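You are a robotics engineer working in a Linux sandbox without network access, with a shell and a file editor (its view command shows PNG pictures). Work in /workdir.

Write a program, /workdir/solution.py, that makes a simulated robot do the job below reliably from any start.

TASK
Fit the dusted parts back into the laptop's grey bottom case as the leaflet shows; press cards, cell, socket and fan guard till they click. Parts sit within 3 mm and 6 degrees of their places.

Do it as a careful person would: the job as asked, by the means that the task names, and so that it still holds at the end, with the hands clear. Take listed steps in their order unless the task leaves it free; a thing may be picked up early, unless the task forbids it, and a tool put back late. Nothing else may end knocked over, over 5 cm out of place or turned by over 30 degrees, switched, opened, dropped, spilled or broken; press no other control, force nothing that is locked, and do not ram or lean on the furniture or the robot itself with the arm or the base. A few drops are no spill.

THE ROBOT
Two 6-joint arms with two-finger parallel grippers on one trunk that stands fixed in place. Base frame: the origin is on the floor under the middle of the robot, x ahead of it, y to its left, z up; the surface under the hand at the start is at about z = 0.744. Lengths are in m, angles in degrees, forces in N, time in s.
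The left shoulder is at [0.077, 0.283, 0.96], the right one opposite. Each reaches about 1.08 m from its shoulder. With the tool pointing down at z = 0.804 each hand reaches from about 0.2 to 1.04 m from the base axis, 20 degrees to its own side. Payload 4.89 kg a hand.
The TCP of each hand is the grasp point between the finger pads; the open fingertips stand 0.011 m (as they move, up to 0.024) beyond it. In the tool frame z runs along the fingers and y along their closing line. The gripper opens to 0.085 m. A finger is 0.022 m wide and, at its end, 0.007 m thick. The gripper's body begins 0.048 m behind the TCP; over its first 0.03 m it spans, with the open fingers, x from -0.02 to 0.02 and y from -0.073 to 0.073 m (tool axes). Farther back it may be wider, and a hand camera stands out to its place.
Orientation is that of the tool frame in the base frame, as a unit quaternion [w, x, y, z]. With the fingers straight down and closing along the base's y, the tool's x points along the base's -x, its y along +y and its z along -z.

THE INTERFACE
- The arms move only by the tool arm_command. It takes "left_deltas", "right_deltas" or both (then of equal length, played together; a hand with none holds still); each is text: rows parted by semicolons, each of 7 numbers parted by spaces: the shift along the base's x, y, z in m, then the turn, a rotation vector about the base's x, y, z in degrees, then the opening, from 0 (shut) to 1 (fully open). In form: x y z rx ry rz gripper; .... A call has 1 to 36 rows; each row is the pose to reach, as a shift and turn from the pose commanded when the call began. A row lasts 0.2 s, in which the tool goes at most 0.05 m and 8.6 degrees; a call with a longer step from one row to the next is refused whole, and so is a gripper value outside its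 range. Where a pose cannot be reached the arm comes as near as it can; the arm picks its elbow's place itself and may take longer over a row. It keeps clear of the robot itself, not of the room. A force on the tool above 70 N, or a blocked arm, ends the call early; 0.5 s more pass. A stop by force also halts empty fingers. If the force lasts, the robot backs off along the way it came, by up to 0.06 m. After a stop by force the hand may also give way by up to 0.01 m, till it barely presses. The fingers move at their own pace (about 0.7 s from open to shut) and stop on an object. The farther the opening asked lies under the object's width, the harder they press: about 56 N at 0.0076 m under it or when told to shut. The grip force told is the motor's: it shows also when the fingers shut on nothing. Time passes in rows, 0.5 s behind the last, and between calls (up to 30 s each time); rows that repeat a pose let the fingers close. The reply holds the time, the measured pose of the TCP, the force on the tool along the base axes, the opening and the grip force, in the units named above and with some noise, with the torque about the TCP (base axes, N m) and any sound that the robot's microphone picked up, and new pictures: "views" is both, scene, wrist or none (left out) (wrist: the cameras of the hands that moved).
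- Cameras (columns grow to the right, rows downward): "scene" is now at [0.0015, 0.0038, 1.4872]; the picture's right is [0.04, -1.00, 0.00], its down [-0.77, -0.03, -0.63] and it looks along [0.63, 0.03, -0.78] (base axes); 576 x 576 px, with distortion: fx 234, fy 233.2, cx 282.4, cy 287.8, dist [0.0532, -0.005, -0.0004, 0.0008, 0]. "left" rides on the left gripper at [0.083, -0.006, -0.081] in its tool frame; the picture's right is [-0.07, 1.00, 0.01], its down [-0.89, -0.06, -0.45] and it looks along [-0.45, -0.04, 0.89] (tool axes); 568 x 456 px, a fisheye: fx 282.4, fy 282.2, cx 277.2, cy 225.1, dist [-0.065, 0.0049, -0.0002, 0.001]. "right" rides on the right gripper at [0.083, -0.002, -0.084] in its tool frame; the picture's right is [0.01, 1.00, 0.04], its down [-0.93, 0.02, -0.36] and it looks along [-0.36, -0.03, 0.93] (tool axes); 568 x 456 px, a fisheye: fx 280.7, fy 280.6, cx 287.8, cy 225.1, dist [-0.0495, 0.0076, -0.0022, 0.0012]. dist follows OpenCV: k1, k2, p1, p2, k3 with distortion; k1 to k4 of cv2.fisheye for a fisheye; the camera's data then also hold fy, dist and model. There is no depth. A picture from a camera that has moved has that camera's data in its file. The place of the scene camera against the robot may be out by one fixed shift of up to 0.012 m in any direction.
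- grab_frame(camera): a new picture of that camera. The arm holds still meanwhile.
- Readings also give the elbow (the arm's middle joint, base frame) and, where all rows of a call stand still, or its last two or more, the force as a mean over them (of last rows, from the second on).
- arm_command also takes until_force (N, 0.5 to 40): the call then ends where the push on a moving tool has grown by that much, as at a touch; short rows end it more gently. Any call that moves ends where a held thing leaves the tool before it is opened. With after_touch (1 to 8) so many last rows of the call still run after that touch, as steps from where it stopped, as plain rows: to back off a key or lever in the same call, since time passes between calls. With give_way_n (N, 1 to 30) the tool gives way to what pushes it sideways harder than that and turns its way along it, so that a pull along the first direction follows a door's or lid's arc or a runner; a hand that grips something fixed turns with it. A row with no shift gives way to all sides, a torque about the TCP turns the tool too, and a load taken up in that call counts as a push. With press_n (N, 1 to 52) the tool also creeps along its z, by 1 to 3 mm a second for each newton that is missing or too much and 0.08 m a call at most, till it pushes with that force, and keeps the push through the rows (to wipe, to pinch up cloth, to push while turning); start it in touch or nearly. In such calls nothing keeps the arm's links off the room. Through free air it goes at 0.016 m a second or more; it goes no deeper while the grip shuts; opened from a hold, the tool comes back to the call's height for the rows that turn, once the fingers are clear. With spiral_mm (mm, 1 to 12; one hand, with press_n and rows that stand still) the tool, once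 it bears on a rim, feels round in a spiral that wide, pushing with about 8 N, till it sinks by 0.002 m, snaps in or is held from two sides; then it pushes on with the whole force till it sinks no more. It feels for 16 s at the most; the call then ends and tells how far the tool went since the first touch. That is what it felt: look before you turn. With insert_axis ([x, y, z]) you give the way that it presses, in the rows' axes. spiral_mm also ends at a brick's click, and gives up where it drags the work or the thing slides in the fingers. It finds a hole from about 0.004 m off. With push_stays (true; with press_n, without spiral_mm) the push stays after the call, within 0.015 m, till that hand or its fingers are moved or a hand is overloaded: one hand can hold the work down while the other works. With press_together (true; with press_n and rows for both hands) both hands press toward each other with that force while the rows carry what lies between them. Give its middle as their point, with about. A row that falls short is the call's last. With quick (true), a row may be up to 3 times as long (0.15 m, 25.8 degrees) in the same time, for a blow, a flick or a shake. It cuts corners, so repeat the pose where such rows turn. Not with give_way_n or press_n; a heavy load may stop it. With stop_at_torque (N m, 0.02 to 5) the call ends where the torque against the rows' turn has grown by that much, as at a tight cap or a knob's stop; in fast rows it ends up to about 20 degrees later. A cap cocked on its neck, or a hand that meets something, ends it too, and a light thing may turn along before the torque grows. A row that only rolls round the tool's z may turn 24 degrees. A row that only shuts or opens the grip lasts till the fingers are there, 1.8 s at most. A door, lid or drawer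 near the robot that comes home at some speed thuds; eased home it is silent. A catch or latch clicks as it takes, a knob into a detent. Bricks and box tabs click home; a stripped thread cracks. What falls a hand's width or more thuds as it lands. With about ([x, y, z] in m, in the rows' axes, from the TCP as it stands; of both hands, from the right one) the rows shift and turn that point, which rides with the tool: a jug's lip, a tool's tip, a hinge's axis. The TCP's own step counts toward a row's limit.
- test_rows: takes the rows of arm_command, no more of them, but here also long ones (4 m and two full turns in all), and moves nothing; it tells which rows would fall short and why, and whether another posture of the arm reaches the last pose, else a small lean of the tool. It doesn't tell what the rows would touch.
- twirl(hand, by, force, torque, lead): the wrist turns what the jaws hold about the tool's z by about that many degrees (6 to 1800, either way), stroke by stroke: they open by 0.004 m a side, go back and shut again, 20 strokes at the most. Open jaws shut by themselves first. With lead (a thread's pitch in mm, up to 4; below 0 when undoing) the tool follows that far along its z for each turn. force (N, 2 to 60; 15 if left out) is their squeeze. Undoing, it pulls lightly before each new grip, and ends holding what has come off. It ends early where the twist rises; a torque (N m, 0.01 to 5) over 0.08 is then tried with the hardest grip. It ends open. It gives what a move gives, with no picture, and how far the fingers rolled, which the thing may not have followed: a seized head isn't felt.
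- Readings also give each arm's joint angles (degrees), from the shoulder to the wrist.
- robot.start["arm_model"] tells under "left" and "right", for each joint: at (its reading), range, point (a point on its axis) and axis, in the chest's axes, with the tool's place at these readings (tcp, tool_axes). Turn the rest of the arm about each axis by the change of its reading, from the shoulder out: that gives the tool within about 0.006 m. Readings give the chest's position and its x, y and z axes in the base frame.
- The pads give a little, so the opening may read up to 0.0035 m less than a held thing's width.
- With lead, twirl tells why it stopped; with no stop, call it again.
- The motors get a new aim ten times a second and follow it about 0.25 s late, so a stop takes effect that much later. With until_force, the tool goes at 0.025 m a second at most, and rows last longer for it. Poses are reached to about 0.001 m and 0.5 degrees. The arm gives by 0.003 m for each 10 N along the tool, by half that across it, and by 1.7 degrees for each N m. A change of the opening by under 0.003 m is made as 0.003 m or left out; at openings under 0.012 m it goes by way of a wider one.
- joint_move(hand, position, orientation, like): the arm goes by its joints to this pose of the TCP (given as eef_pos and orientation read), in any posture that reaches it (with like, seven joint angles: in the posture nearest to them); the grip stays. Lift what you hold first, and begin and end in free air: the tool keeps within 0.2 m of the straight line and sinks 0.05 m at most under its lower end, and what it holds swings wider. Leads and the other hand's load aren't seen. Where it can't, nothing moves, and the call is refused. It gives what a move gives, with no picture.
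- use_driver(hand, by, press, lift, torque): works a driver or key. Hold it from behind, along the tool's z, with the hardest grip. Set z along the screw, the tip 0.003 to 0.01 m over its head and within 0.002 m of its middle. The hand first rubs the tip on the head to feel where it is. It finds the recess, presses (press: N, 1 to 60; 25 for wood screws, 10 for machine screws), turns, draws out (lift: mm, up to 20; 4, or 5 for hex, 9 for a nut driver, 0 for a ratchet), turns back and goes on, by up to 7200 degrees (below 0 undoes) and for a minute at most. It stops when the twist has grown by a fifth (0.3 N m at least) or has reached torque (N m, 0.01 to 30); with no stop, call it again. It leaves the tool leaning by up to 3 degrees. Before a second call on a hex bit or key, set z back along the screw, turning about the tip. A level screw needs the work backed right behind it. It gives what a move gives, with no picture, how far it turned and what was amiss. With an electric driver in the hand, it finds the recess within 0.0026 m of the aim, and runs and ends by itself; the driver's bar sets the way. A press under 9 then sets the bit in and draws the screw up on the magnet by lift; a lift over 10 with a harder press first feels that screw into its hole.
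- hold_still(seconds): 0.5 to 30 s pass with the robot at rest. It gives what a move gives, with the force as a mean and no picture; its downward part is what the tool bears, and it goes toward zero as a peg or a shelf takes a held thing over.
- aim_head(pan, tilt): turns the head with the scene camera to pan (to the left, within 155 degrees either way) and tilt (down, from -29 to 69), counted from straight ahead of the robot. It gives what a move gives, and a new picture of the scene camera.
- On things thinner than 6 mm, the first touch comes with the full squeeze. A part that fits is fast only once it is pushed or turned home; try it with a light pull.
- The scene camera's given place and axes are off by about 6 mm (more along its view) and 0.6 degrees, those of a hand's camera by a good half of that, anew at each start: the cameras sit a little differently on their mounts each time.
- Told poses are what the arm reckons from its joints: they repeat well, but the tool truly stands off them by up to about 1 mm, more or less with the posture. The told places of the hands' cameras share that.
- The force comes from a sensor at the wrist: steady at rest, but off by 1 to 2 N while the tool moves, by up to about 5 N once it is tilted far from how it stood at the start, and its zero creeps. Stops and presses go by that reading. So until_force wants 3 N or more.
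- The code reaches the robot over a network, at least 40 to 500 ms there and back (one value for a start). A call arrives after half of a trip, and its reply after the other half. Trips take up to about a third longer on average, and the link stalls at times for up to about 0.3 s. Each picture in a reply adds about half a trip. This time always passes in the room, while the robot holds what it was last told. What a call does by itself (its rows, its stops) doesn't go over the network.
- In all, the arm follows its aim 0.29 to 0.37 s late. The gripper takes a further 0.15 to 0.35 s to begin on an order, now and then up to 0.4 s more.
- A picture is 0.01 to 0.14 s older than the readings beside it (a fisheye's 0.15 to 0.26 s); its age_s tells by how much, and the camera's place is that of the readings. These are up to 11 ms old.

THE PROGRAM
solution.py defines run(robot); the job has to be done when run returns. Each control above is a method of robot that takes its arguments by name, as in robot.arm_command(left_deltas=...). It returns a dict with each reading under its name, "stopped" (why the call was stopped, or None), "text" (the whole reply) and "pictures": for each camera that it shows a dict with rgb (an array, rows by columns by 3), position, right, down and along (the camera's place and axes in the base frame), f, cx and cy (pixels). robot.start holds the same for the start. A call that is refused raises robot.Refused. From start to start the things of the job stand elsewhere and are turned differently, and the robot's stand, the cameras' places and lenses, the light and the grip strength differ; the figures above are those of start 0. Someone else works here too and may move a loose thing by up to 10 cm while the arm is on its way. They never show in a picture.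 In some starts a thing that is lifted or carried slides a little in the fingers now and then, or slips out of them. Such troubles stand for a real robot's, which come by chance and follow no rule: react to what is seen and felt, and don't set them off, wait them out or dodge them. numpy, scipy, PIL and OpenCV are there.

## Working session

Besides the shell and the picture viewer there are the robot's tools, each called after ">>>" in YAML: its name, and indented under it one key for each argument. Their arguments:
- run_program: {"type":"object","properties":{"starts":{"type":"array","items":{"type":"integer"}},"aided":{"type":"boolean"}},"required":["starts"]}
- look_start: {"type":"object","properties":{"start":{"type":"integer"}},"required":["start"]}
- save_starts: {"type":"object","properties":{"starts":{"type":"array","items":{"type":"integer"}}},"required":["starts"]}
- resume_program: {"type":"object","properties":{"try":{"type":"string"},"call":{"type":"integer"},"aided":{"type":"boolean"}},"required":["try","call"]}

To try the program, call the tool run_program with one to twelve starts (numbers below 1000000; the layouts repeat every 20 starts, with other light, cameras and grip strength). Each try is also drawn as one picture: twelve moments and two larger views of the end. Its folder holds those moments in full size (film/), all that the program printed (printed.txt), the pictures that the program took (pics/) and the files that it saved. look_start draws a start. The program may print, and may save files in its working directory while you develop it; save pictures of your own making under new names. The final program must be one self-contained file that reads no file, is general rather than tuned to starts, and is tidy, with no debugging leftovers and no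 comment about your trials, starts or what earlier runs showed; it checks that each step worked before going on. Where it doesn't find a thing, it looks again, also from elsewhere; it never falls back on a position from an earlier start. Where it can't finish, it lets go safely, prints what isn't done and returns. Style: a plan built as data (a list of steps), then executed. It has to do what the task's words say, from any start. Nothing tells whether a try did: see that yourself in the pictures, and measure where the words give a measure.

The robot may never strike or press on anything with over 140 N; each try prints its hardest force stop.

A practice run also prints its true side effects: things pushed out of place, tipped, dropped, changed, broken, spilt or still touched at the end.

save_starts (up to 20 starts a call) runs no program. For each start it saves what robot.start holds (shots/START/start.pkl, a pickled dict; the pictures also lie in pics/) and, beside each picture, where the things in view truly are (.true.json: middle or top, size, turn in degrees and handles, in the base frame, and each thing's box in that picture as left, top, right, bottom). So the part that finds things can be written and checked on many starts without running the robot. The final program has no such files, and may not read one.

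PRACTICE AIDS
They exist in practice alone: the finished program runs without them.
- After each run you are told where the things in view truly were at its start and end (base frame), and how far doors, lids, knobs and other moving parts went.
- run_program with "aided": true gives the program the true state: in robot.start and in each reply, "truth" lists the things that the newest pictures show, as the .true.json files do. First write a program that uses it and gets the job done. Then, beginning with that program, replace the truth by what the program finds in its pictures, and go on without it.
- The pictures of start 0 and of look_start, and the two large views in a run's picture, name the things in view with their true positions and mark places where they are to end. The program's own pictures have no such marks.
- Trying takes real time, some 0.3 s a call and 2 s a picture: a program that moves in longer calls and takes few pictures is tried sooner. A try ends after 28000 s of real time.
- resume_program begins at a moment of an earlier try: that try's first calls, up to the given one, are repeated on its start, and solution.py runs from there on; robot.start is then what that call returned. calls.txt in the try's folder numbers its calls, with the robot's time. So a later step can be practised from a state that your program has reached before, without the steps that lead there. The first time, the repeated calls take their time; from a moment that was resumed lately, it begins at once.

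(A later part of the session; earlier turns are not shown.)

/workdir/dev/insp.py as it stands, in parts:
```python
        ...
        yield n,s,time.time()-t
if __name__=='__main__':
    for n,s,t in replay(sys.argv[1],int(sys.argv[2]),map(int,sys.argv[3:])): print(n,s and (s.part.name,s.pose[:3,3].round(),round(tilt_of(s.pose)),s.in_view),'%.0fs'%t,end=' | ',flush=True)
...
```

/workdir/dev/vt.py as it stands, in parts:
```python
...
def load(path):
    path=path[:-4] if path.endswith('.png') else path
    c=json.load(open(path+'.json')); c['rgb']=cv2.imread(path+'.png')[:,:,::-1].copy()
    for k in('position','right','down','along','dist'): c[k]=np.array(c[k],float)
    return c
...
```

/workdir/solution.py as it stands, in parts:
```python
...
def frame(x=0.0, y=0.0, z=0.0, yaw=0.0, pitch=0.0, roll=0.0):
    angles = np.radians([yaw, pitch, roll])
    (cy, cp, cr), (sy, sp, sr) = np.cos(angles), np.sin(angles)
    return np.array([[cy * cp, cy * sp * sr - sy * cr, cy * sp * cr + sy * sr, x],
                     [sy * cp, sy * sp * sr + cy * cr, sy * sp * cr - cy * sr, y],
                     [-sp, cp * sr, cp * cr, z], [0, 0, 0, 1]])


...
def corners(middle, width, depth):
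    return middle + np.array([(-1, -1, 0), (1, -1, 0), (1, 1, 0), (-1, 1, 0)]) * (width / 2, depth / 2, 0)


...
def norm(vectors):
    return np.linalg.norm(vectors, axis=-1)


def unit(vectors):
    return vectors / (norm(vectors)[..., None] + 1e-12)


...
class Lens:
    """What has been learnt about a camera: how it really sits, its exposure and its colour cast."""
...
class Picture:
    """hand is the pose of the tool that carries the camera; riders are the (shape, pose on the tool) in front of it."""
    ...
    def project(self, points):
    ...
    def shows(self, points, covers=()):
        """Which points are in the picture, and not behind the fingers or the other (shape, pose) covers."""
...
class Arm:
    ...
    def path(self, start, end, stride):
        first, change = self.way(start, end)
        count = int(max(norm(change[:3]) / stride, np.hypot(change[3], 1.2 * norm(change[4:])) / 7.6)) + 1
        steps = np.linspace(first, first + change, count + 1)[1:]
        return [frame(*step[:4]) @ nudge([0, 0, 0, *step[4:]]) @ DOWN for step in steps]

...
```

View /workdir/v/end063.png

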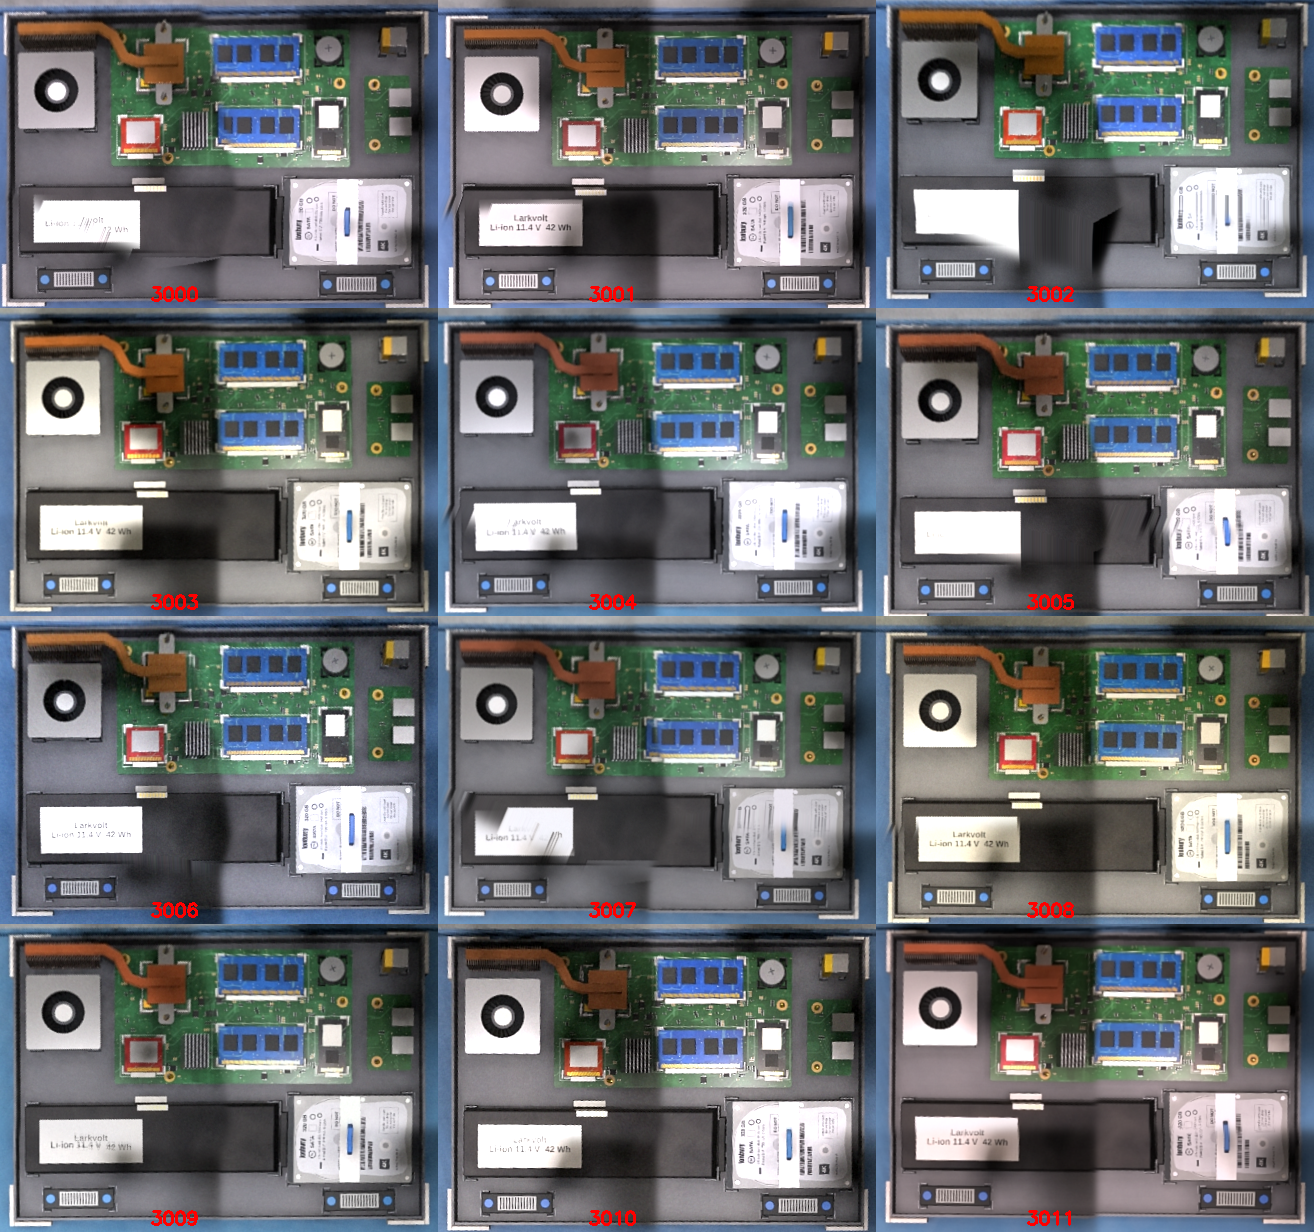

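>>> run_program:
  starts: [3012,3013,3014,3015,3016,3017,3018,3019,54326,87654,400008,999985]

```text
start 3012: the program ran to its end; ended at 1316 s after 665 calls; force stops 0; side effects: none; picture: runs/064_start3012/film.png
truly, at the start (base frame, m): dusted mainboard middle [0.616, 0.376, 0.761], turned 29.0 degrees; laptop processor middle [0.593, 0.2, 0.751], turned 84.0 degrees; copper heat pipe middle [0.676, 0.392, 0.748], turned 95.0 degrees; laptop fan middle [0.589, 0.42, 0.746], turned 35.0 degrees; laptop battery middle [0.881, -0.202, 0.747], turned 96.0 degrees; laptop disk middle [0.776, -0.204, 0.754], turned -72.0 degrees; laptop speaker middle [0.636, -0.301, 0.746], turned 178.0 degrees; laptop speaker middle [0.685, -0.218, 0.746], turned 176.0 degrees; port board middle [0.794, -0.296, 0.754], turned -85.0 degrees; steel fan guard middle [0.601, 0.334, 0.751], turned -85.0 degrees; laptop memory card middle [0.602, 0.122, 0.751], turned 102.0 degrees; laptop memory card middle [0.614, 0.015, 0.751], turned 74.0 degrees; wireless card middle [0.619, -0.057, 0.751], turned -63.0 degrees; flash card middle [0.631, -0.12, 0.751], turned -66.0 degrees; clock cell middle [0.591, 0.256, 0.751], turned 92.0 degrees; charging socket middle [0.691, -0.279, 0.747], turned 34.0 degrees
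truly, at the end (base frame, m): dusted mainboard middle [0.831, 0.067, 0.755], turned -84.0 degrees; laptop processor middle [0.848, 0.124, 0.754], turned -84.0 degrees; copper heat pipe middle [0.843, 0.171, 0.754], turned -84.0 degrees; laptop fan middle [0.82, 0.203, 0.751], turned -85.0 degrees; laptop battery middle [0.726, 0.124, 0.752], turned -85.0 degrees; laptop disk middle [0.741, -0.034, 0.755], turned -85.0 degrees; laptop speaker middle [0.673, 0.177, 0.751], turned -85.0 degrees; laptop speaker middle [0.692, -0.046, 0.751], turned -85.0 degrees; port board middle [0.829, -0.059, 0.753], turned -85.0 degrees; steel fan guard middle [0.82, 0.203, 0.755], turned -85.0 degrees; laptop memory card middle [0.865, 0.048, 0.753], turned -84.0 degrees; laptop memory card middle [0.81, 0.043, 0.753], turned -84.0 degrees; wireless card middle [0.792, 0.136, 0.753], turned -84.0 degrees; flash card middle [0.815, -0.014, 0.753], turned -84.0 degrees; clock cell middle [0.876, -0.008, 0.753], turned 95.0 degrees; charging socket middle [0.886, -0.057, 0.752], turned -85.0 degrees
The fan: stopped in row 12 (left hand): the held thing left the tool; the commanded pose is now the measured one.
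The fan guard: it didn't click.
The speaker: stopped in row 12 (right hand): the held thing left the tool; the commanded pose is now the measured one.

start 3013: the program ran to its end; ended at 1047 s after 616 calls; force stops 0; side effects: none; picture: runs/064_start3013/film.png
truly, at the start (base frame, m): dusted mainboard middle [0.571, 0.181, 0.765], turned 21.0 degrees; laptop processor middle [0.526, 0.003, 0.754], turned -115.0 degrees; copper heat pipe middle [0.631, 0.166, 0.751], turned -22.0 degrees; laptop fan middle [0.54, 0.254, 0.749], turned -5.0 degrees; laptop battery middle [0.786, -0.434, 0.75], turned 91.0 degrees; laptop disk middle [0.684, -0.368, 0.758], turned -144.0 degrees; laptop speaker middle [0.615, -0.446, 0.75], turned -168.0 degrees; laptop speaker middle [0.561, -0.389, 0.75], turned -33.0 degrees; port board middle [0.663, -0.501, 0.757], turned -11.0 degrees; steel fan guard middle [0.546, 0.141, 0.754], turned -90.0 degrees; laptop memory card middle [0.526, -0.077, 0.754], turned 70.0 degrees; laptop memory card middle [0.526, -0.175, 0.754], turned 100.0 degrees; wireless card middle [0.535, -0.253, 0.754], turned 67.0 degrees; flash card middle [0.532, -0.316, 0.754], turned 78.0 degrees; clock cell middle [0.53, 0.065, 0.754], turned -82.0 degrees; charging socket middle [0.516, -0.437, 0.75], turned 89.0 degrees
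truly, at the end (base frame, m): dusted mainboard middle [0.751, -0.145, 0.759], turned -89.0 degrees; laptop processor middle [0.773, -0.089, 0.757], turned -89.0 degrees; copper heat pipe middle [0.773, -0.042, 0.757], turned -89.0 degrees; laptop fan middle [0.753, -0.008, 0.754], turned -89.0 degrees; laptop battery middle [0.652, -0.08, 0.755], turned -89.0 degrees; laptop disk middle [0.653, -0.239, 0.759], turned -89.0 degrees; laptop speaker middle [0.604, -0.246, 0.755], turned -90.0 degrees; laptop speaker middle [0.604, -0.022, 0.755], turned 91.0 degrees; port board middle [0.739, -0.269, 0.756], turned -90.0 degrees; steel fan guard middle [0.753, -0.008, 0.758], turned -89.0 degrees; laptop memory card middle [0.728, -0.167, 0.756], turned -89.0 degrees; laptop memory card middle [0.784, -0.166, 0.756], turned -89.0 degrees; wireless card middle [0.719, -0.073, 0.756], turned -91.0 degrees; flash card middle [0.728, -0.224, 0.756], turned -89.0 degrees; clock cell middle [0.789, -0.223, 0.756], turned 15.0 degrees; charging socket middle [0.797, -0.273, 0.755], turned -89.0 degrees
The mainboard: stopped in row 21 (left hand): the held thing left the tool; the commanded pose is now the measured one.
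The fan: stopped in row 7 (left hand): the held thing left the tool; the commanded pose is now the measured one.
The battery: stopped in row 22 (right hand): the held thing left the tool; the commanded pose is now the measured one.

start 3014: the program ran to its end; ended at 1080 s after 576 calls; force stops 0; side effects: none; picture: runs/064_start3014/film.png
truly, at the start (base frame, m): dusted mainboard middle [0.646, 0.353, 0.76], turned 71.0 degrees; laptop processor middle [0.624, 0.208, 0.749], turned 77.0 degrees; copper heat pipe middle [0.716, 0.384, 0.746], turned 92.0 degrees; laptop fan middle [0.63, 0.45, 0.744], turned -147.0 degrees; laptop battery middle [0.886, -0.201, 0.746], turned 92.0 degrees; laptop disk middle [0.775, -0.194, 0.753], turned 10.0 degrees; laptop speaker middle [0.639, -0.178, 0.745], turned 80.0 degrees; laptop speaker middle [0.676, -0.303, 0.745], turned 125.0 degrees; port board middle [0.791, -0.296, 0.752], turned -88.0 degrees; laptop memory card middle [0.625, 0.127, 0.749], turned -81.0 degrees; laptop memory card middle [0.625, 0.033, 0.749], turned 106.0 degrees; wireless card middle [0.63, -0.047, 0.749], turned -74.0 degrees; flash card middle [0.631, -0.12, 0.749], turned -78.0 degrees; clock cell middle [0.615, 0.268, 0.749], turned -68.0 degrees; charging socket middle [0.618, -0.277, 0.745], turned -41.0 degrees; blue work tray middle [0.753, 0.073, 0.742], turned -88.0 degrees
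truly, at the end (base frame, m): dusted mainboard middle [0.846, 0.065, 0.754], turned -88.0 degrees; laptop processor middle [0.866, 0.121, 0.752], turned -87.0 degrees; copper heat pipe middle [0.864, 0.168, 0.752], turned -87.0 degrees; laptop fan middle [0.843, 0.201, 0.749], turned -88.0 degrees; laptop battery middle [0.745, 0.127, 0.751], turned -88.0 degrees; laptop disk middle [0.749, -0.032, 0.754], turned -88.0 degrees; laptop speaker middle [0.702, -0.041, 0.75], turned 92.0 degrees; laptop speaker middle [0.694, 0.182, 0.75], turned 92.0 degrees; port board middle [0.837, -0.061, 0.751], turned -88.0 degrees; steel fan guard middle [0.843, 0.201, 0.753], turned 93.0 degrees; laptop memory card middle [0.878, 0.045, 0.752], turned -88.0 degrees; laptop memory card middle [0.822, 0.042, 0.752], turned -87.0 degrees; wireless card middle [0.81, 0.136, 0.752], turned -88.0 degrees; flash card middle [0.825, -0.015, 0.752], turned -87.0 degrees; clock cell middle [0.886, -0.012, 0.751], turned -163.0 degrees; charging socket middle [0.894, -0.062, 0.751], turned -88.0 degrees

start 3015: the program ran to its end; ended at 873 s after 528 calls; force stops 0; side effects: none; picture: runs/064_start3015/film.png
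truly, at the start (base frame, m): dusted mainboard middle [0.853, 0.365, 0.766], turned 175.0 degrees; laptop processor middle [0.623, 0.178, 0.756], turned -89.0 degrees; copper heat pipe middle [0.709, 0.365, 0.753], turned -84.0 degrees; laptop fan middle [0.628, 0.419, 0.751], turned 52.0 degrees; laptop battery middle [0.897, -0.24, 0.753], turned 102.0 degrees; laptop disk middle [0.796, -0.207, 0.76], turned 109.0 degrees; laptop speaker middle [0.663, -0.196, 0.752], turned 12.0 degrees; laptop speaker middle [0.733, -0.244, 0.752], turned -50.0 degrees; port board middle [0.818, -0.323, 0.759], turned 73.0 degrees; steel fan guard middle [0.625, 0.319, 0.756], turned 103.0 degrees; laptop memory card middle [0.629, 0.096, 0.756], turned -89.0 degrees; laptop memory card middle [0.639, 0.0, 0.756], turned -89.0 degrees; wireless card middle [0.655, -0.072, 0.756], turned -99.0 degrees; flash card middle [0.657, -0.136, 0.756], turned -61.0 degrees; clock cell middle [0.619, 0.242, 0.756], turned 84.0 degrees; charging socket middle [0.678, -0.277, 0.752], turned 28.0 degrees
truly, at the end (base frame, m): dusted mainboard middle [0.859, 0.055, 0.761], turned -84.0 degrees; laptop processor middle [0.875, 0.112, 0.759], turned -85.0 degrees; copper heat pipe middle [0.871, 0.159, 0.759], turned -84.0 degrees; laptop fan middle [0.846, 0.191, 0.756], turned -84.0 degrees; laptop battery middle [0.754, 0.11, 0.758], turned -84.0 degrees; laptop disk middle [0.771, -0.048, 0.761], turned -83.0 degrees; laptop speaker middle [0.722, -0.061, 0.757], turned 96.0 degrees; laptop speaker middle [0.7, 0.162, 0.757], turned -84.0 degrees; port board middle [0.86, -0.071, 0.758], turned -84.0 degrees; steel fan guard middle [0.846, 0.191, 0.76], turned 96.0 degrees; laptop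 memory card middle [0.838, 0.031, 0.759], turned -84.0 degrees; laptop memory card middle [0.893, 0.037, 0.759], turned -84.0 degrees; wireless card middle [0.819, 0.123, 0.759], turned -84.0 degrees; flash card middle [0.844, -0.026, 0.759], turned -84.0 degrees; clock cell middle [0.905, -0.019, 0.758], turned 175.0 degrees; blue plug middle [0.67, -0.475, 0.745], turned -11.0 degrees

start 3016: the program ran to its end; ended at 1038 s after 567 calls; force stops 0; side effects: none; picture: runs/064_start3016/film.png
truly, at the start (base frame, m): dusted mainboard middle [0.682, 0.265, 0.758], turned -84.0 degrees; laptop processor middle [0.619, 0.127, 0.747], turned 103.0 degrees; copper heat pipe middle [0.708, 0.319, 0.744], turned 89.0 degrees; laptop fan middle [0.621, 0.342, 0.742], turned -7.0 degrees; laptop battery middle [0.937, -0.281, 0.743], turned 93.0 degrees; laptop disk middle [0.815, -0.274, 0.75], turned 36.0 degrees; laptop speaker middle [0.686, -0.251, 0.742], turned -155.0 degrees; laptop speaker middle [0.707, -0.341, 0.742], turned 96.0 degrees; port board middle [0.848, -0.357, 0.749], turned -125.0 degrees; steel fan guard middle [0.63, 0.26, 0.746], turned -84.0 degrees; laptop memory card middle [0.635, 0.049, 0.746], turned 123.0 degrees; laptop memory card middle [0.643, -0.052, 0.746], turned -97.0 degrees; wireless card middle [0.659, -0.137, 0.746], turned 109.0 degrees; flash card middle [0.662, -0.198, 0.746], turned -82.0 degrees; clock cell middle [0.616, 0.19, 0.746], turned -85.0 degrees; charging socket middle [0.622, -0.292, 0.737], turned 145.0 degrees
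truly, at the end (base frame, m): dusted mainboard middle [0.864, 0.0, 0.751], turned -83.0 degrees; laptop processor middle [0.879, 0.058, 0.749], turned -83.0 degrees; copper heat pipe middle [0.874, 0.105, 0.749], turned -83.0 degrees; laptop fan middle [0.848, 0.136, 0.747], turned -83.0 degrees; laptop battery middle [0.757, 0.055, 0.748], turned -83.0 degrees; laptop disk middle [0.776, -0.103, 0.751], turned -83.0 degrees; laptop speaker middle [0.727, -0.117, 0.747], turned -83.0 degrees; laptop speaker middle [0.703, 0.106, 0.747], turned 97.0 degrees; port board middle [0.865, -0.125, 0.748], turned -83.0 degrees; steel fan guard middle [0.848, 0.136, 0.75], turned -83.0 degrees; laptop memory card middle [0.898, -0.017, 0.749], turned -83.0 degrees; laptop memory card middle [0.843, -0.024, 0.749], turned -83.0 degrees; wireless card middle [0.823, 0.068, 0.749], turned -83.0 degrees; flash card middle [0.85, -0.081, 0.749], turned -83.0 degrees; clock cell middle [0.91, -0.073, 0.748], turned 18.0 degrees; blue plug middle [0.7, -0.584, 0.735], turned 25.0 degrees

start 3017: the program ran to its end; ended at 1235 s after 572 calls; force stops 0; side effects: none; picture: runs/064_start3017/film.png
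truly, at the start (base frame, m): dusted mainboard middle [0.768, 0.313, 0.774], turned 36.0 degrees; laptop processor middle [0.645, 0.128, 0.762], turned -80.0 degrees; copper heat pipe middle [0.756, 0.299, 0.759], turned -91.0 degrees; laptop fan middle [0.676, 0.372, 0.757], turned 15.0 degrees; laptop battery middle [0.881, -0.334, 0.759], turned 83.0 degrees; laptop disk middle [0.791, -0.251, 0.766], turned 13.0 degrees; laptop speaker middle [0.619, -0.349, 0.758], turned -92.0 degrees; laptop speaker middle [0.691, -0.268, 0.758], turned -99.0 degrees; port board middle [0.787, -0.384, 0.765], turned -91.0 degrees; steel fan guard middle [0.667, 0.268, 0.762], turned 91.0 degrees; laptop memory card middle [0.643, 0.052, 0.762], turned -94.0 degrees; laptop memory card middle [0.64, -0.046, 0.762], turned 90.0 degrees; wireless card middle [0.638, -0.125, 0.762], turned 78.0 degrees; flash card middle [0.641, -0.19, 0.762], turned -87.0 degrees; clock cell middle [0.648, 0.189, 0.762], turned 90.0 degrees; charging socket middle [0.665, -0.357, 0.758], turned 121.0 degrees
truly, at the end (base frame, m): dusted mainboard middle [0.865, -0.028, 0.767], turned -91.0 degrees; laptop processor middle [0.889, 0.026, 0.765], turned -91.0 degrees; copper heat pipe middle [0.89, 0.074, 0.765], turned -91.0 degrees; laptop fan middle [0.87, 0.108, 0.762], turned -91.0 degrees; laptop battery middle [0.768, 0.041, 0.764], turned -91.0 degrees; laptop disk middle [0.763, -0.119, 0.767], turned -91.0 degrees; laptop speaker middle [0.714, -0.124, 0.763], turned -91.0 degrees; laptop speaker middle [0.721, 0.1, 0.763], turned -92.0 degrees; port board middle [0.848, -0.152, 0.764], turned -92.0 degrees; steel fan guard middle [0.87, 0.108, 0.766], turned 89.0 degrees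; laptop memory card middle [0.897, -0.051, 0.765], turned -91.0 degrees; laptop memory card middle [0.841, -0.049, 0.765], turned -91.0 degrees; wireless card middle [0.835, 0.045, 0.765], turned -92.0 degrees; flash card middle [0.839, -0.106, 0.765], turned -91.0 degrees; clock cell middle [0.9, -0.108, 0.764], turned -157.0 degrees; charging socket middle [0.905, -0.158, 0.763], turned -91.0 degrees
The fan: stopped in row 5 (left hand): the held thing left the tool; the commanded pose is now the measured one.
The battery: stopped in row 4 (right hand): the held thing left the tool; the commanded pose is now the measured one.

start 3018: the program ran to its end; ended at 1050 s after 590 calls; force stops 0; side effects: none; picture: runs/064_start3018/film.png
truly, at the start (base frame, m): dusted mainboard middle [0.898, 0.205, 0.772], turned -8.0 degrees; laptop processor middle [0.646, 0.043, 0.763], turned 70.0 degrees; copper heat pipe middle [0.75, 0.212, 0.76], turned -91.0 degrees; laptop fan middle [0.671, 0.268, 0.758], turned -13.0 degrees; laptop battery middle [0.87, -0.414, 0.759], turned -81.0 degrees; laptop disk middle [0.772, -0.375, 0.766], turned 106.0 degrees; laptop speaker middle [0.673, -0.495, 0.758], turned 174.0 degrees; laptop speaker middle [0.69, -0.433, 0.758], turned 82.0 degrees; port board middle [0.781, -0.472, 0.766], turned -91.0 degrees; steel fan guard middle [0.659, 0.177, 0.763], turned -91.0 degrees; laptop memory card middle [0.642, -0.045, 0.763], turned -85.0 degrees; laptop memory card middle [0.635, -0.138, 0.763], turned -70.0 degrees; wireless card middle [0.639, -0.217, 0.763], turned -95.0 degrees; flash card middle [0.633, -0.284, 0.763], turned 91.0 degrees; clock cell middle [0.64, 0.103, 0.763], turned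 -107.0 degrees; charging socket middle [0.651, -0.406, 0.759], turned -142.0 degrees
truly, at the end (base frame, m): dusted mainboard middle [0.86, -0.116, 0.767], turned -91.0 degrees; laptop processor middle [0.883, -0.062, 0.766], turned -91.0 degrees; copper heat pipe middle [0.886, -0.014, 0.766], turned -92.0 degrees; laptop fan middle [0.864, 0.02, 0.763], turned -92.0 degrees; laptop battery middle [0.762, -0.047, 0.764], turned -91.0 degrees; laptop disk middle [0.758, -0.206, 0.767], turned -91.0 degrees; laptop speaker middle [0.708, -0.212, 0.763], turned 89.0 degrees; laptop speaker middle [0.716, 0.013, 0.763], turned 89.0 degrees; port board middle [0.843, -0.24, 0.765], turned -91.0 degrees; steel fan guard middle [0.864, 0.02, 0.767], turned -92.0 degrees; laptop memory card middle [0.891, -0.139, 0.765], turned -91.0 degrees; laptop memory card middle [0.835, -0.137, 0.765], turned -91.0 degrees; wireless card middle [0.83, -0.043, 0.765], turned -91.0 degrees; flash card middle [0.834, -0.194, 0.765], turned -92.0 degrees; blue plug middle [0.59, -0.672, 0.751], turned 20.0 degrees; red plug middle [0.652, -0.649, 0.752], turned -1.0 degrees
The fan: it has been moved.
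The fan: stopped in row 5 (left hand): the held thing left the tool; the commanded pose is now the measured one.
The wireless card: stopped in row 5 (right hand): the held thing left the tool; the commanded pose is now the measured one.

start 3019: the program ran to its end; ended at 981 s after 524 calls; force stops 0; side effects: none; picture: runs/064_start3019/film.png
truly, at the start (base frame, m): dusted mainboard middle [0.954, 0.226, 0.768], turned -98.0 degrees; laptop processor middle [0.646, 0.071, 0.763], turned -113.0 degrees; copper heat pipe middle [0.779, 0.208, 0.759], turned 73.0 degrees; laptop fan middle [0.704, 0.303, 0.758], turned -174.0 degrees; laptop battery middle [0.846, -0.396, 0.759], turned 91.0 degrees; laptop disk middle [0.749, -0.322, 0.766], turned 104.0 degrees; laptop speaker middle [0.67, -0.317, 0.758], turned -135.0 degrees; laptop speaker middle [0.636, -0.428, 0.758], turned -20.0 degrees; port board middle [0.726, -0.439, 0.765], turned 176.0 degrees; steel fan guard middle [0.683, 0.205, 0.762], turned 92.0 degrees; laptop memory card middle [0.634, -0.009, 0.762], turned -96.0 degrees; laptop memory card middle [0.63, -0.103, 0.762], turned -123.0 degrees; wireless card middle [0.614, -0.186, 0.762], turned -90.0 degrees; flash card middle [0.614, -0.242, 0.762], turned -120.0 degrees; clock cell middle [0.656, 0.131, 0.762], turned -93.0 degrees; charging socket middle [0.579, -0.425, 0.759], turned 69.0 degrees
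truly, at the end (base frame, m): dusted mainboard middle [0.85, -0.103, 0.767], turned -97.0 degrees; laptop processor middle [0.879, -0.052, 0.765], turned -97.0 degrees; copper heat pipe middle [0.886, -0.005, 0.765], turned -97.0 degrees; laptop fan middle [0.87, 0.03, 0.763], turned -97.0 degrees; laptop battery middle [0.76, -0.026, 0.764], turned -97.0 degrees; laptop disk middle [0.741, -0.184, 0.767], turned -97.0 degrees; laptop speaker middle [0.691, -0.186, 0.763], turned -97.0 degrees; laptop speaker middle [0.72, 0.037, 0.763], turned -97.0 degrees; port board middle [0.822, -0.226, 0.764], turned -97.0 degrees; steel fan guard middle [0.87, 0.03, 0.766], turned 84.0 degrees; laptop memory card middle [0.879, -0.129, 0.765], turned -97.0 degrees; laptop memory card middle [0.824, -0.122, 0.765], turned -97.0 degrees; wireless card middle [0.827, -0.028, 0.765], turned -97.0 degrees; flash card middle [0.817, -0.179, 0.765], turned -97.0 degrees; clock cell middle [0.878, -0.186, 0.764], turned -95.0 degrees; charging socket middle [0.878, -0.237, 0.764], turned -97.0 degrees
The battery: stopped in row 16 (right hand): the held thing left the tool; the commanded pose is now the measured one.

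start 54326: the program ran to its end; ended at 1018 s after 584 calls; force stops 0; side effects: none; picture: runs/064_start54326/film.png
truly, at the start (base frame, m): dusted mainboard middle [0.689, 0.214, 0.761], turned -83.0 degrees; laptop processor middle [0.671, 0.092, 0.751], turned 90.0 degrees; copper heat pipe middle [0.772, 0.216, 0.745], turned -85.0 degrees; laptop fan middle [0.771, 0.355, 0.746], turned -15.0 degrees; laptop battery middle [0.978, -0.301, 0.748], turned 92.0 degrees; laptop disk middle [0.872, -0.288, 0.755], turned -35.0 degrees; laptop speaker middle [0.764, -0.324, 0.747], turned -22.0 degrees; laptop speaker middle [0.795, -0.392, 0.747], turned -97.0 degrees; port board middle [0.868, -0.387, 0.754], turned 39.0 degrees; laptop memory card middle [0.684, 0.019, 0.751], turned 109.0 degrees; laptop memory card middle [0.689, -0.083, 0.751], turned -77.0 degrees; wireless card middle [0.705, -0.164, 0.751], turned -86.0 degrees; flash card middle [0.708, -0.219, 0.751], turned -86.0 degrees; charging socket middle [0.743, -0.358, 0.747], turned -97.0 degrees; blue work tray middle [0.817, -0.026, 0.744], turned -83.0 degrees; yellow plug middle [0.805, -0.531, 0.742], turned 63.0 degrees
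truly, at the end (base frame, m): dusted mainboard middle [0.909, -0.027, 0.756], turned -83.0 degrees; laptop processor middle [0.924, 0.03, 0.754], turned -83.0 degrees; copper heat pipe middle [0.919, 0.078, 0.754], turned -83.0 degrees; laptop fan middle [0.894, 0.108, 0.751], turned -83.0 degrees; laptop battery middle [0.803, 0.026, 0.753], turned -83.0 degrees; laptop disk middle [0.822, -0.132, 0.756], turned -83.0 degrees; laptop speaker middle [0.774, -0.145, 0.752], turned -83.0 degrees; laptop speaker middle [0.748, 0.078, 0.752], turned -83.0 degrees; port board middle [0.911, -0.153, 0.753], turned -83.0 degrees; steel fan guard middle [0.894, 0.108, 0.755], turned -173.0 degrees; laptop memory card middle [0.943, -0.045, 0.754], turned -82.0 degrees; laptop memory card middle [0.888, -0.052, 0.754], turned -83.0 degrees; wireless card middle [0.868, 0.04, 0.754], turned -83.0 degrees; flash card middle [0.895, -0.109, 0.754], turned -83.0 degrees; clock cell middle [0.956, -0.101, 0.753], turned 113.0 degrees; charging socket middle [0.968, -0.15, 0.753], turned -83.0 degrees

start 87654: the program ran to its end; ended at 1245 s after 600 calls; force stops 0; side effects: none; picture: runs/064_start87654/film.png
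truly, at the start (base frame, m): dusted mainboard middle [0.646, 0.353, 0.76], turned 71.0 degrees; laptop processor middle [0.624, 0.208, 0.749], turned 77.0 degrees; copper heat pipe middle [0.716, 0.384, 0.746], turned 92.0 degrees; laptop fan middle [0.63, 0.45, 0.744], turned -147.0 degrees; laptop battery middle [0.886, -0.201, 0.746], turned 92.0 degrees; laptop disk middle [0.775, -0.194, 0.753], turned 10.0 degrees; laptop speaker middle [0.639, -0.178, 0.745], turned 80.0 degrees; laptop speaker middle [0.676, -0.303, 0.745], turned 125.0 degrees; port board middle [0.791, -0.296, 0.752], turned -88.0 degrees; laptop memory card middle [0.625, 0.127, 0.749], turned -81.0 degrees; laptop memory card middle [0.625, 0.033, 0.749], turned 106.0 degrees; wireless card middle [0.63, -0.047, 0.749], turned -74.0 degrees; flash card middle [0.631, -0.12, 0.749], turned -78.0 degrees; clock cell middle [0.615, 0.268, 0.749], turned -68.0 degrees; charging socket middle [0.618, -0.277, 0.745], turned -41.0 degrees; blue work tray middle [0.753, 0.073, 0.742], turned -88.0 degrees
truly, at the end (base frame, m): dusted mainboard middle [0.846, 0.064, 0.754], turned -88.0 degrees; laptop processor middle [0.866, 0.12, 0.752], turned -87.0 degrees; copper heat pipe middle [0.864, 0.167, 0.752], turned -87.0 degrees; laptop fan middle [0.842, 0.2, 0.749], turned -88.0 degrees; laptop battery middle [0.745, 0.126, 0.751], turned -88.0 degrees; laptop disk middle [0.75, -0.033, 0.754], turned -88.0 degrees; laptop speaker middle [0.701, -0.041, 0.75], turned 93.0 degrees; laptop speaker middle [0.694, 0.183, 0.75], turned 92.0 degrees; port board middle [0.838, -0.06, 0.751], turned -88.0 degrees; steel fan guard middle [0.842, 0.2, 0.753], turned 92.0 degrees; laptop memory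 card middle [0.823, 0.041, 0.752], turned -88.0 degrees; laptop memory card middle [0.879, 0.044, 0.752], turned -88.0 degrees; wireless card middle [0.811, 0.135, 0.752], turned -88.0 degrees; flash card middle [0.826, -0.016, 0.752], turned -88.0 degrees; clock cell middle [0.886, -0.013, 0.751], turned -153.0 degrees; charging socket middle [0.894, -0.062, 0.751], turned -88.0 degrees
The fan: stopped in row 9 (left hand): the held thing left the tool; the commanded pose is now the measured one.
The fan: stopped in row 8 (left hand): the held thing left the tool; the commanded pose is now the measured one.

start 400008: the program ran to its end; ended at 1109 s after 541 calls; force stops 0; side effects: none; picture: runs/064_start400008/film.png
truly, at the start (base frame, m): dusted mainboard middle [0.793, 0.16, 0.758], turned -14.0 degrees; laptop processor middle [0.627, 0.051, 0.748], turned 70.0 degrees; copper heat pipe middle [0.751, 0.215, 0.744], turned 85.0 degrees; laptop fan middle [0.68, 0.268, 0.743], turned -111.0 degrees; laptop battery middle [0.841, -0.391, 0.744], turned 84.0 degrees; laptop disk middle [0.73, -0.336, 0.751], turned -48.0 degrees; laptop speaker middle [0.627, -0.404, 0.743], turned 164.0 degrees; laptop speaker middle [0.594, -0.452, 0.743], turned 12.0 degrees; port board middle [0.722, -0.462, 0.75], turned 115.0 degrees; steel fan guard middle [0.66, 0.182, 0.747], turned 82.0 degrees; laptop memory card middle [0.622, -0.023, 0.747], turned -109.0 degrees; laptop memory card middle [0.611, -0.124, 0.747], turned 87.0 degrees; wireless card middle [0.607, -0.21, 0.747], turned -87.0 degrees; flash card middle [0.605, -0.271, 0.747], turned -84.0 degrees; clock cell middle [0.635, 0.111, 0.747], turned 79.0 degrees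; charging socket middle [0.559, -0.144, 0.738], turned 90.0 degrees
truly, at the end (base frame, m): dusted mainboard middle [0.838, -0.119, 0.752], turned -95.0 degrees; laptop processor middle [0.865, -0.067, 0.75], turned -95.0 degrees; copper heat pipe middle [0.869, -0.02, 0.75], turned -95.0 degrees; laptop fan middle [0.851, 0.016, 0.748], turned -95.0 degrees; laptop battery middle [0.744, -0.044, 0.749], turned -95.0 degrees; laptop disk middle [0.729, -0.202, 0.752], turned -95.0 degrees; laptop speaker middle [0.679, -0.205, 0.748], turned 84.0 degrees; laptop speaker middle [0.703, 0.018, 0.748], turned 85.0 degrees; port board middle [0.811, -0.243, 0.749], turned -95.0 degrees; steel fan guard middle [0.851, 0.016, 0.751], turned 85.0 degrees; laptop memory card middle [0.867, -0.144, 0.75], turned -95.0 degrees; laptop memory card middle [0.812, -0.139, 0.75], turned -95.0 degrees; wireless card middle [0.812, -0.045, 0.75], turned -96.0 degrees; flash card middle [0.806, -0.196, 0.75], turned -96.0 degrees; clock cell middle [0.867, -0.201, 0.749], turned 82.0 degrees; charging socket middle [0.868, -0.252, 0.749], turned -95.0 degrees
The memory card: stopped in row 17 (right hand): the held thing left the tool; the commanded pose is now the measured one.

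start 999985: the program ran to its end; ended at 1101 s after 596 calls; force stops 0; side effects: none; picture: runs/064_start999985/film.png
truly, at the start (base frame, m): dusted mainboard middle [0.955, 0.2, 0.768], turned 136.0 degrees; laptop processor middle [0.699, 0.074, 0.759], turned 93.0 degrees; copper heat pipe middle [0.791, 0.23, 0.756], turned 77.0 degrees; laptop fan middle [0.696, 0.293, 0.754], turned 154.0 degrees; laptop battery middle [0.967, -0.342, 0.755], turned 110.0 degrees; laptop disk middle [0.851, -0.31, 0.762], turned 97.0 degrees; laptop speaker middle [0.731, -0.443, 0.754], turned 45.0 degrees; laptop speaker middle [0.8, -0.392, 0.754], turned 122.0 degrees; port board middle [0.883, -0.449, 0.76], turned 138.0 degrees; steel fan guard middle [0.702, 0.208, 0.758], turned 94.0 degrees; laptop memory card middle [0.701, -0.007, 0.758], turned 83.0 degrees; laptop memory card middle [0.707, -0.11, 0.758], turned 84.0 degrees; wireless card middle [0.718, -0.187, 0.758], turned 85.0 degrees; flash card middle [0.723, -0.247, 0.758], turned -57.0 degrees; clock cell middle [0.692, 0.131, 0.758], turned -99.0 degrees; charging socket middle [0.706, -0.345, 0.755], turned 167.0 degrees
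truly, at the end (base frame, m): dusted mainboard middle [0.926, -0.064, 0.763], turned -86.0 degrees; laptop processor middle [0.944, -0.008, 0.761], turned -86.0 degrees; copper heat pipe middle [0.942, 0.041, 0.761], turned -86.0 degrees; laptop fan middle [0.919, 0.072, 0.759], turned -86.0 degrees; laptop battery middle [0.824, -0.005, 0.76], turned -86.0 degrees; laptop disk middle [0.834, -0.163, 0.763], turned -86.0 degrees; laptop speaker middle [0.786, -0.174, 0.759], turned 94.0 degrees; laptop speaker middle [0.771, 0.049, 0.759], turned 95.0 degrees; port board middle [0.922, -0.19, 0.76], turned -86.0 degrees; steel fan guard middle [0.919, 0.072, 0.762], turned 94.0 degrees; laptop memory card middle [0.96, -0.083, 0.761], turned -85.0 degrees; laptop memory card middle [0.904, -0.088, 0.761], turned -86.0 degrees; wireless card middle [0.889, 0.005, 0.761], turned -85.0 degrees; flash card middle [0.909, -0.145, 0.761], turned -85.0 degrees; clock cell middle [0.969, -0.14, 0.76], turned -10.0 degrees; blue plug middle [0.713, -0.557, 0.747], turned 4.0 degrees
```

```bash
cd /workdir/dev; cat > end064.txt <<'E'
3012:831 67 755 -84,848 124 754 -84,843 171 754 -84,820 203 751 -85,726 124 752 -85,741 -34 755 -85,673 177 751 -85,692 -46 751 -85,829 -59 753 -85,820 203 755 -85,865 48 753 -84,810 43 753 -84,792 136 753 -84,815 -14 753 -84,876 -8 753 95,886 -57 752 -85
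3013:751 -145 759 -89,773 -89 757 -89,773 -42 757 -89,753 -8 754 -89,652 -80 755 -89,653 -239 759 -89,604 -246 755 -90,604 -22 755 91,739 -269 756 -90,753 -8 758 -89,728 -167 756 -89,784 -166 756 -89,719 -73 756 -91,728 -224 756 -89,789 -223 756 15,797 -273 755 -89
3014:846 65 754 -88,866 121 752 -87,864 168 752 -87,843 201 749 -88,745 127 751 -88,749 -32 754 -88,702 -41 750 92,694 182 750 92,837 -61 751 -88,843 201 753 93,878 45 752 -88,822 42 752 -87,810 136 752 -88,825 -15 752 -87,886 -12 751 -163,894 -62 751 -88
3015:859 55 761 -84,875 112 759 -85,871 159 759 -84,846 191 756 -84,754 110 758 -84,771 -48 761 -83,722 -61 757 96,700 162 757 -84,860 -71 758 -84,846 191 760 96,838 31 759 -84,893 37 759 -84,819 123 759 -84,844 -26 759 -84,905 -19 758 175
3016:864 0 751 -83,879 58 749 -83,874 105 749 -83,848 136 747 -83,757 55 748 -83,776 -103 751 -83,727 -117 747 -83,703 106 747 97,865 -125 748 -83,848 136 750 -83,898 -17 749 -83,843 -24 749 -83,823 68 749 -83,850 -81 749 -83,910 -73 748 18
3017:865 -28 767 -91,889 26 765 -91,890 74 765 -91,870 108 762 -91,768 41 764 -91,763 -119 767 -91,714 -124 763 -91,721 100 763 -92,848 -152 764 -92,870 108 766 89,897 -51 765 -91,841 -49 765 -91,835 45 765 -92,839 -106 765 -91,900 -108 764 -157,905 -158 763 -91
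3018:860 -116 767 -91,883 -62 766 -91,886 -14 766 -92,864 20 763 -92,762 -47 764 -91,758 -206 767 -91,708 -212 763 89,716 13 763 89,843 -240 765 -91,864 20 767 -92,891 -139 765 -91,835 -137 765 -91,830 -43 765 -91,834 -194 765 -92
3019:850 -103 767 -97,879 -52 765 -97,886 -5 765 -97,870 30 763 -97,760 -26 764 -97,741 -184 767 -97,691 -186 763 -97,720 37 763 -97,822 -226 764 -97,870 30 766 84,879 -129 765 -97,824 -122 765 -97,827 -28 765 -97,817 -179 765 -97,878 -186 764 -95,878 -237 764 -97
54326:909 -27 756 -83,924 30 754 -83,919 78 754 -83,894 108 751 -83,803 26 753 -83,822 -132 756 -83,774 -145 752 -83,748 78 752 -83,911 -153 753 -83,894 108 755 -173,943 -45 754 -82,888 -52 754 -83,868 40 754 -83,895 -109 754 -83,956 -101 753 113,968 -150 753 -83
87654:846 64 754 -88,866 120 752 -87,864 167 752 -87,842 200 749 -88,745 126 751 -88,750 -33 754 -88,701 -41 750 93,694 183 750 92,838 -60 751 -88,842 200 753 92,823 41 752 -88,879 44 752 -88,811 135 752 -88,826 -16 752 -88,886 -13 751 -153,894 -62 751 -88
400008:838 -119 752 -95,865 -67 750 -95,869 -20 750 -95,851 16 748 -95,744 -44 749 -95,729 -202 752 -95,679 -205 748 84,703 18 748 85,811 -243 749 -95,851 16 751 85,867 -144 750 -95,812 -139 750 -95,812 -45 750 -96,806 -196 750 -96,867 -201 749 82,868 -252 749 -95
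999985:926 -64 763 -86,944 -8 761 -86,942 41 761 -86,919 72 759 -86,824 -5 760 -86,834 -163 763 -86,786 -174 759 94,771 49 759 95,922 -190 760 -86,919 72 762 94,960 -83 761 -85,904 -88 761 -86,889 5 761 -85,909 -145 761 -85,969 -140 760 -10
E
python endchk.py 064; cd ../runs; sed -n '150,153p' 064_start54326/calls.txt | cut -c1-300; wc -l 064_start54326/calls.txt; cat ../dev/z.py | head -30
```

```text
3012 16 parts; worst shift 1.4 mm (heat pipe), worst turn 0.5 deg; z vs board 0 -1 -1 -4 -3 0 -4 -4 -2 0 -2 -2 -2 -2 -2 -3
3013 16 parts; worst shift 1.0 mm (heat pipe), worst turn 1.6 deg; z vs board 0 -2 -2 -5 -4 0 -4 -4 -3 -1 -3 -3 -3 -3 -3 -4
3014 16 parts; worst shift 0.9 mm (wireless card), worst turn 0.6 deg; z vs board 0 -2 -2 -5 -3 0 -4 -4 -3 -1 -2 -2 -2 -2 -3 -3
3015 15 parts; worst shift 0.8 mm (port board), worst turn 1.4 deg; z vs board 0 -2 -2 -5 -3 0 -4 -4 -3 -1 -2 -2 -2 -2 -3
3016 15 parts; worst shift 1.0 mm (speaker), worst turn 0.1 deg; z vs board 0 -2 -2 -4 -3 0 -4 -4 -3 -1 -2 -2 -2 -2 -3
3017 16 parts; worst shift 1.1 mm (heat pipe), worst turn 0.6 deg; z vs board 0 -2 -2 -5 -3 0 -4 -4 -3 -1 -2 -2 -2 -2 -3 -4
3018 14 parts; worst shift 1.2 mm (heat pipe), worst turn 0.6 deg; z vs board 0 -1 -1 -4 -3 0 -4 -4 -2 0 -2 -2 -2 -2
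3019 16 parts; worst shift 1.4 mm (fan), worst turn 0.9 deg; z vs board 0 -2 -2 -4 -3 0 -4 -4 -3 -1 -2 -2 -2 -2 -3 -3
54326 16 parts; worst shift 1.6 mm (heat pipe), worst turn 89.8 deg; z vs board 0 -2 -2 -5 -3 0 -4 -4 -3 -1 -2 -2 -2 -2 -3 -3
87654 16 parts; worst shift 1.2 mm (port board), worst turn 0.6 deg; z vs board 0 -2 -2 -5 -3 0 -4 -4 -3 -1 -2 -2 -2 -2 -3 -3
400008 16 parts; worst shift 1.0 mm (processor), worst turn 0.7 deg; z vs board 0 -2 -2 -4 -3 0 -4 -4 -3 -1 -2 -2 -2 -2 -3 -3
999985 15 parts; worst shift 2.0 mm (heat pipe), worst turn 0.8 deg; z vs board 0 -2 -2 -4 -3 0 -4 -4 -3 -1 -2 -2 -2 -2 -3
150 292.3 s grab_frame
151 293.9 s arm_command
152 296.9 s arm_command
153 298.7 s arm_command
584 064_start54326/calls.txt
from lib import *
# z.py RUN x y z size n n ... : zoom on a place
P=load_run(sys.argv[1]);x,y,z,r=map(float,sys.argv[2:6])
save('a',grid([overlay(P[int(n)],CELL,frame(x,y,z),int(os.environ.get('N',300)),1,rad=r,draw=False) for n in sys.argv[6:]],int(os.environ.get('C',4))))
```

View /workdir/v/end064.png

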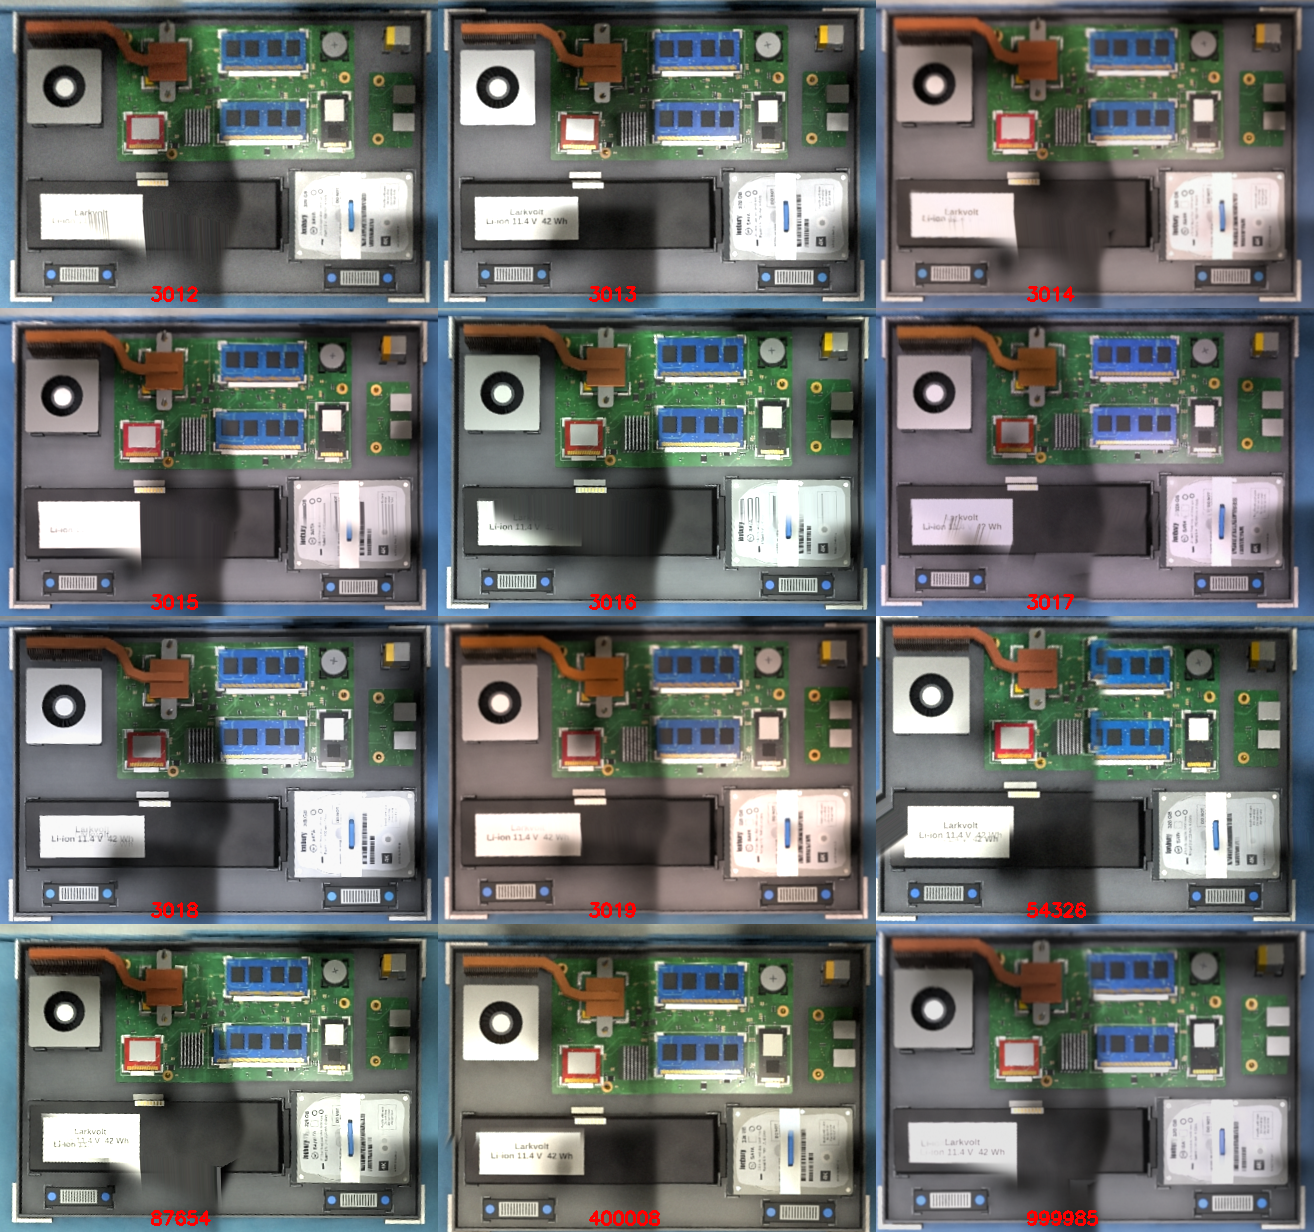

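```bash
cd /workdir/dev; cat > sides.py <<'E'
import sys,glob,json
sys.path.insert(0,'/workdir')
from solution import *
def pics(run):
    for f in sorted(glob.glob(f'/workdir/runs/{run}/pics/*.png'),key=lambda f:int(f.split('/')[-1].split('_')[0])):
        if 'scene' in f: continue
        d=json.load(open(f[:-4]+'.json')); d['rgb']=cv2.imread(f); yield int(f.split('/')[-1].split('_')[0]),Picture(d,Lens())
def facing(p,c,r,N=330):
    z=unit(p.eye-c); x=unit(np.cross((0,0,1),z)); y=np.cross(z,x)
    X,Y=np.meshgrid(np.linspace(-r,r,N),np.linspace(r*.8,-r*.8,int(N*.8)))
    px=np.float32(p.project(c+X[...,None]*x+Y[...,None]*y))
    return cv2.remap(p.rgb,px[...,0],px[...,1],cv2.INTER_CUBIC)
if __name__=='__main__':
    rows=[]
    for run,pose,lo,hi in [('063_start3004',frame(625,292,763,-81),0,235),('063_start3009',frame(612,308,757,-97),0,215),('064_start3015',frame(625,319,756,103),0,215),('064_start54326',frame(894,108,755,-173),260,999)]:
        P=[(n,p) for n,p in pics(run) if lo<=n<=hi and p.shows(corners(pose[:3,3],60,60)).all()]
        row=[]
        for k in range(4):
            nrm=(pose@frame(yaw=90*k))[:3,0]
            n,p=max(P,key=lambda e:unit(e[1].eye-pose[:3,3]-29*nrm)@nrm/norm(e[1].eye-pose[:3,3])**1.3)
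            T=facing(p,pose[:3,3],48); cv2.putText(T,f'{run[9:]} side {90*k} pic {n}',(2,14),0,.5,(0,0,255),1); row.append(T)
        rows.append(np.hstack(row))
    cv2.imwrite('/workdir/v/sides.png',np.vstack(rows))
E
python sides.py && echo ok
```

```text
ok
```

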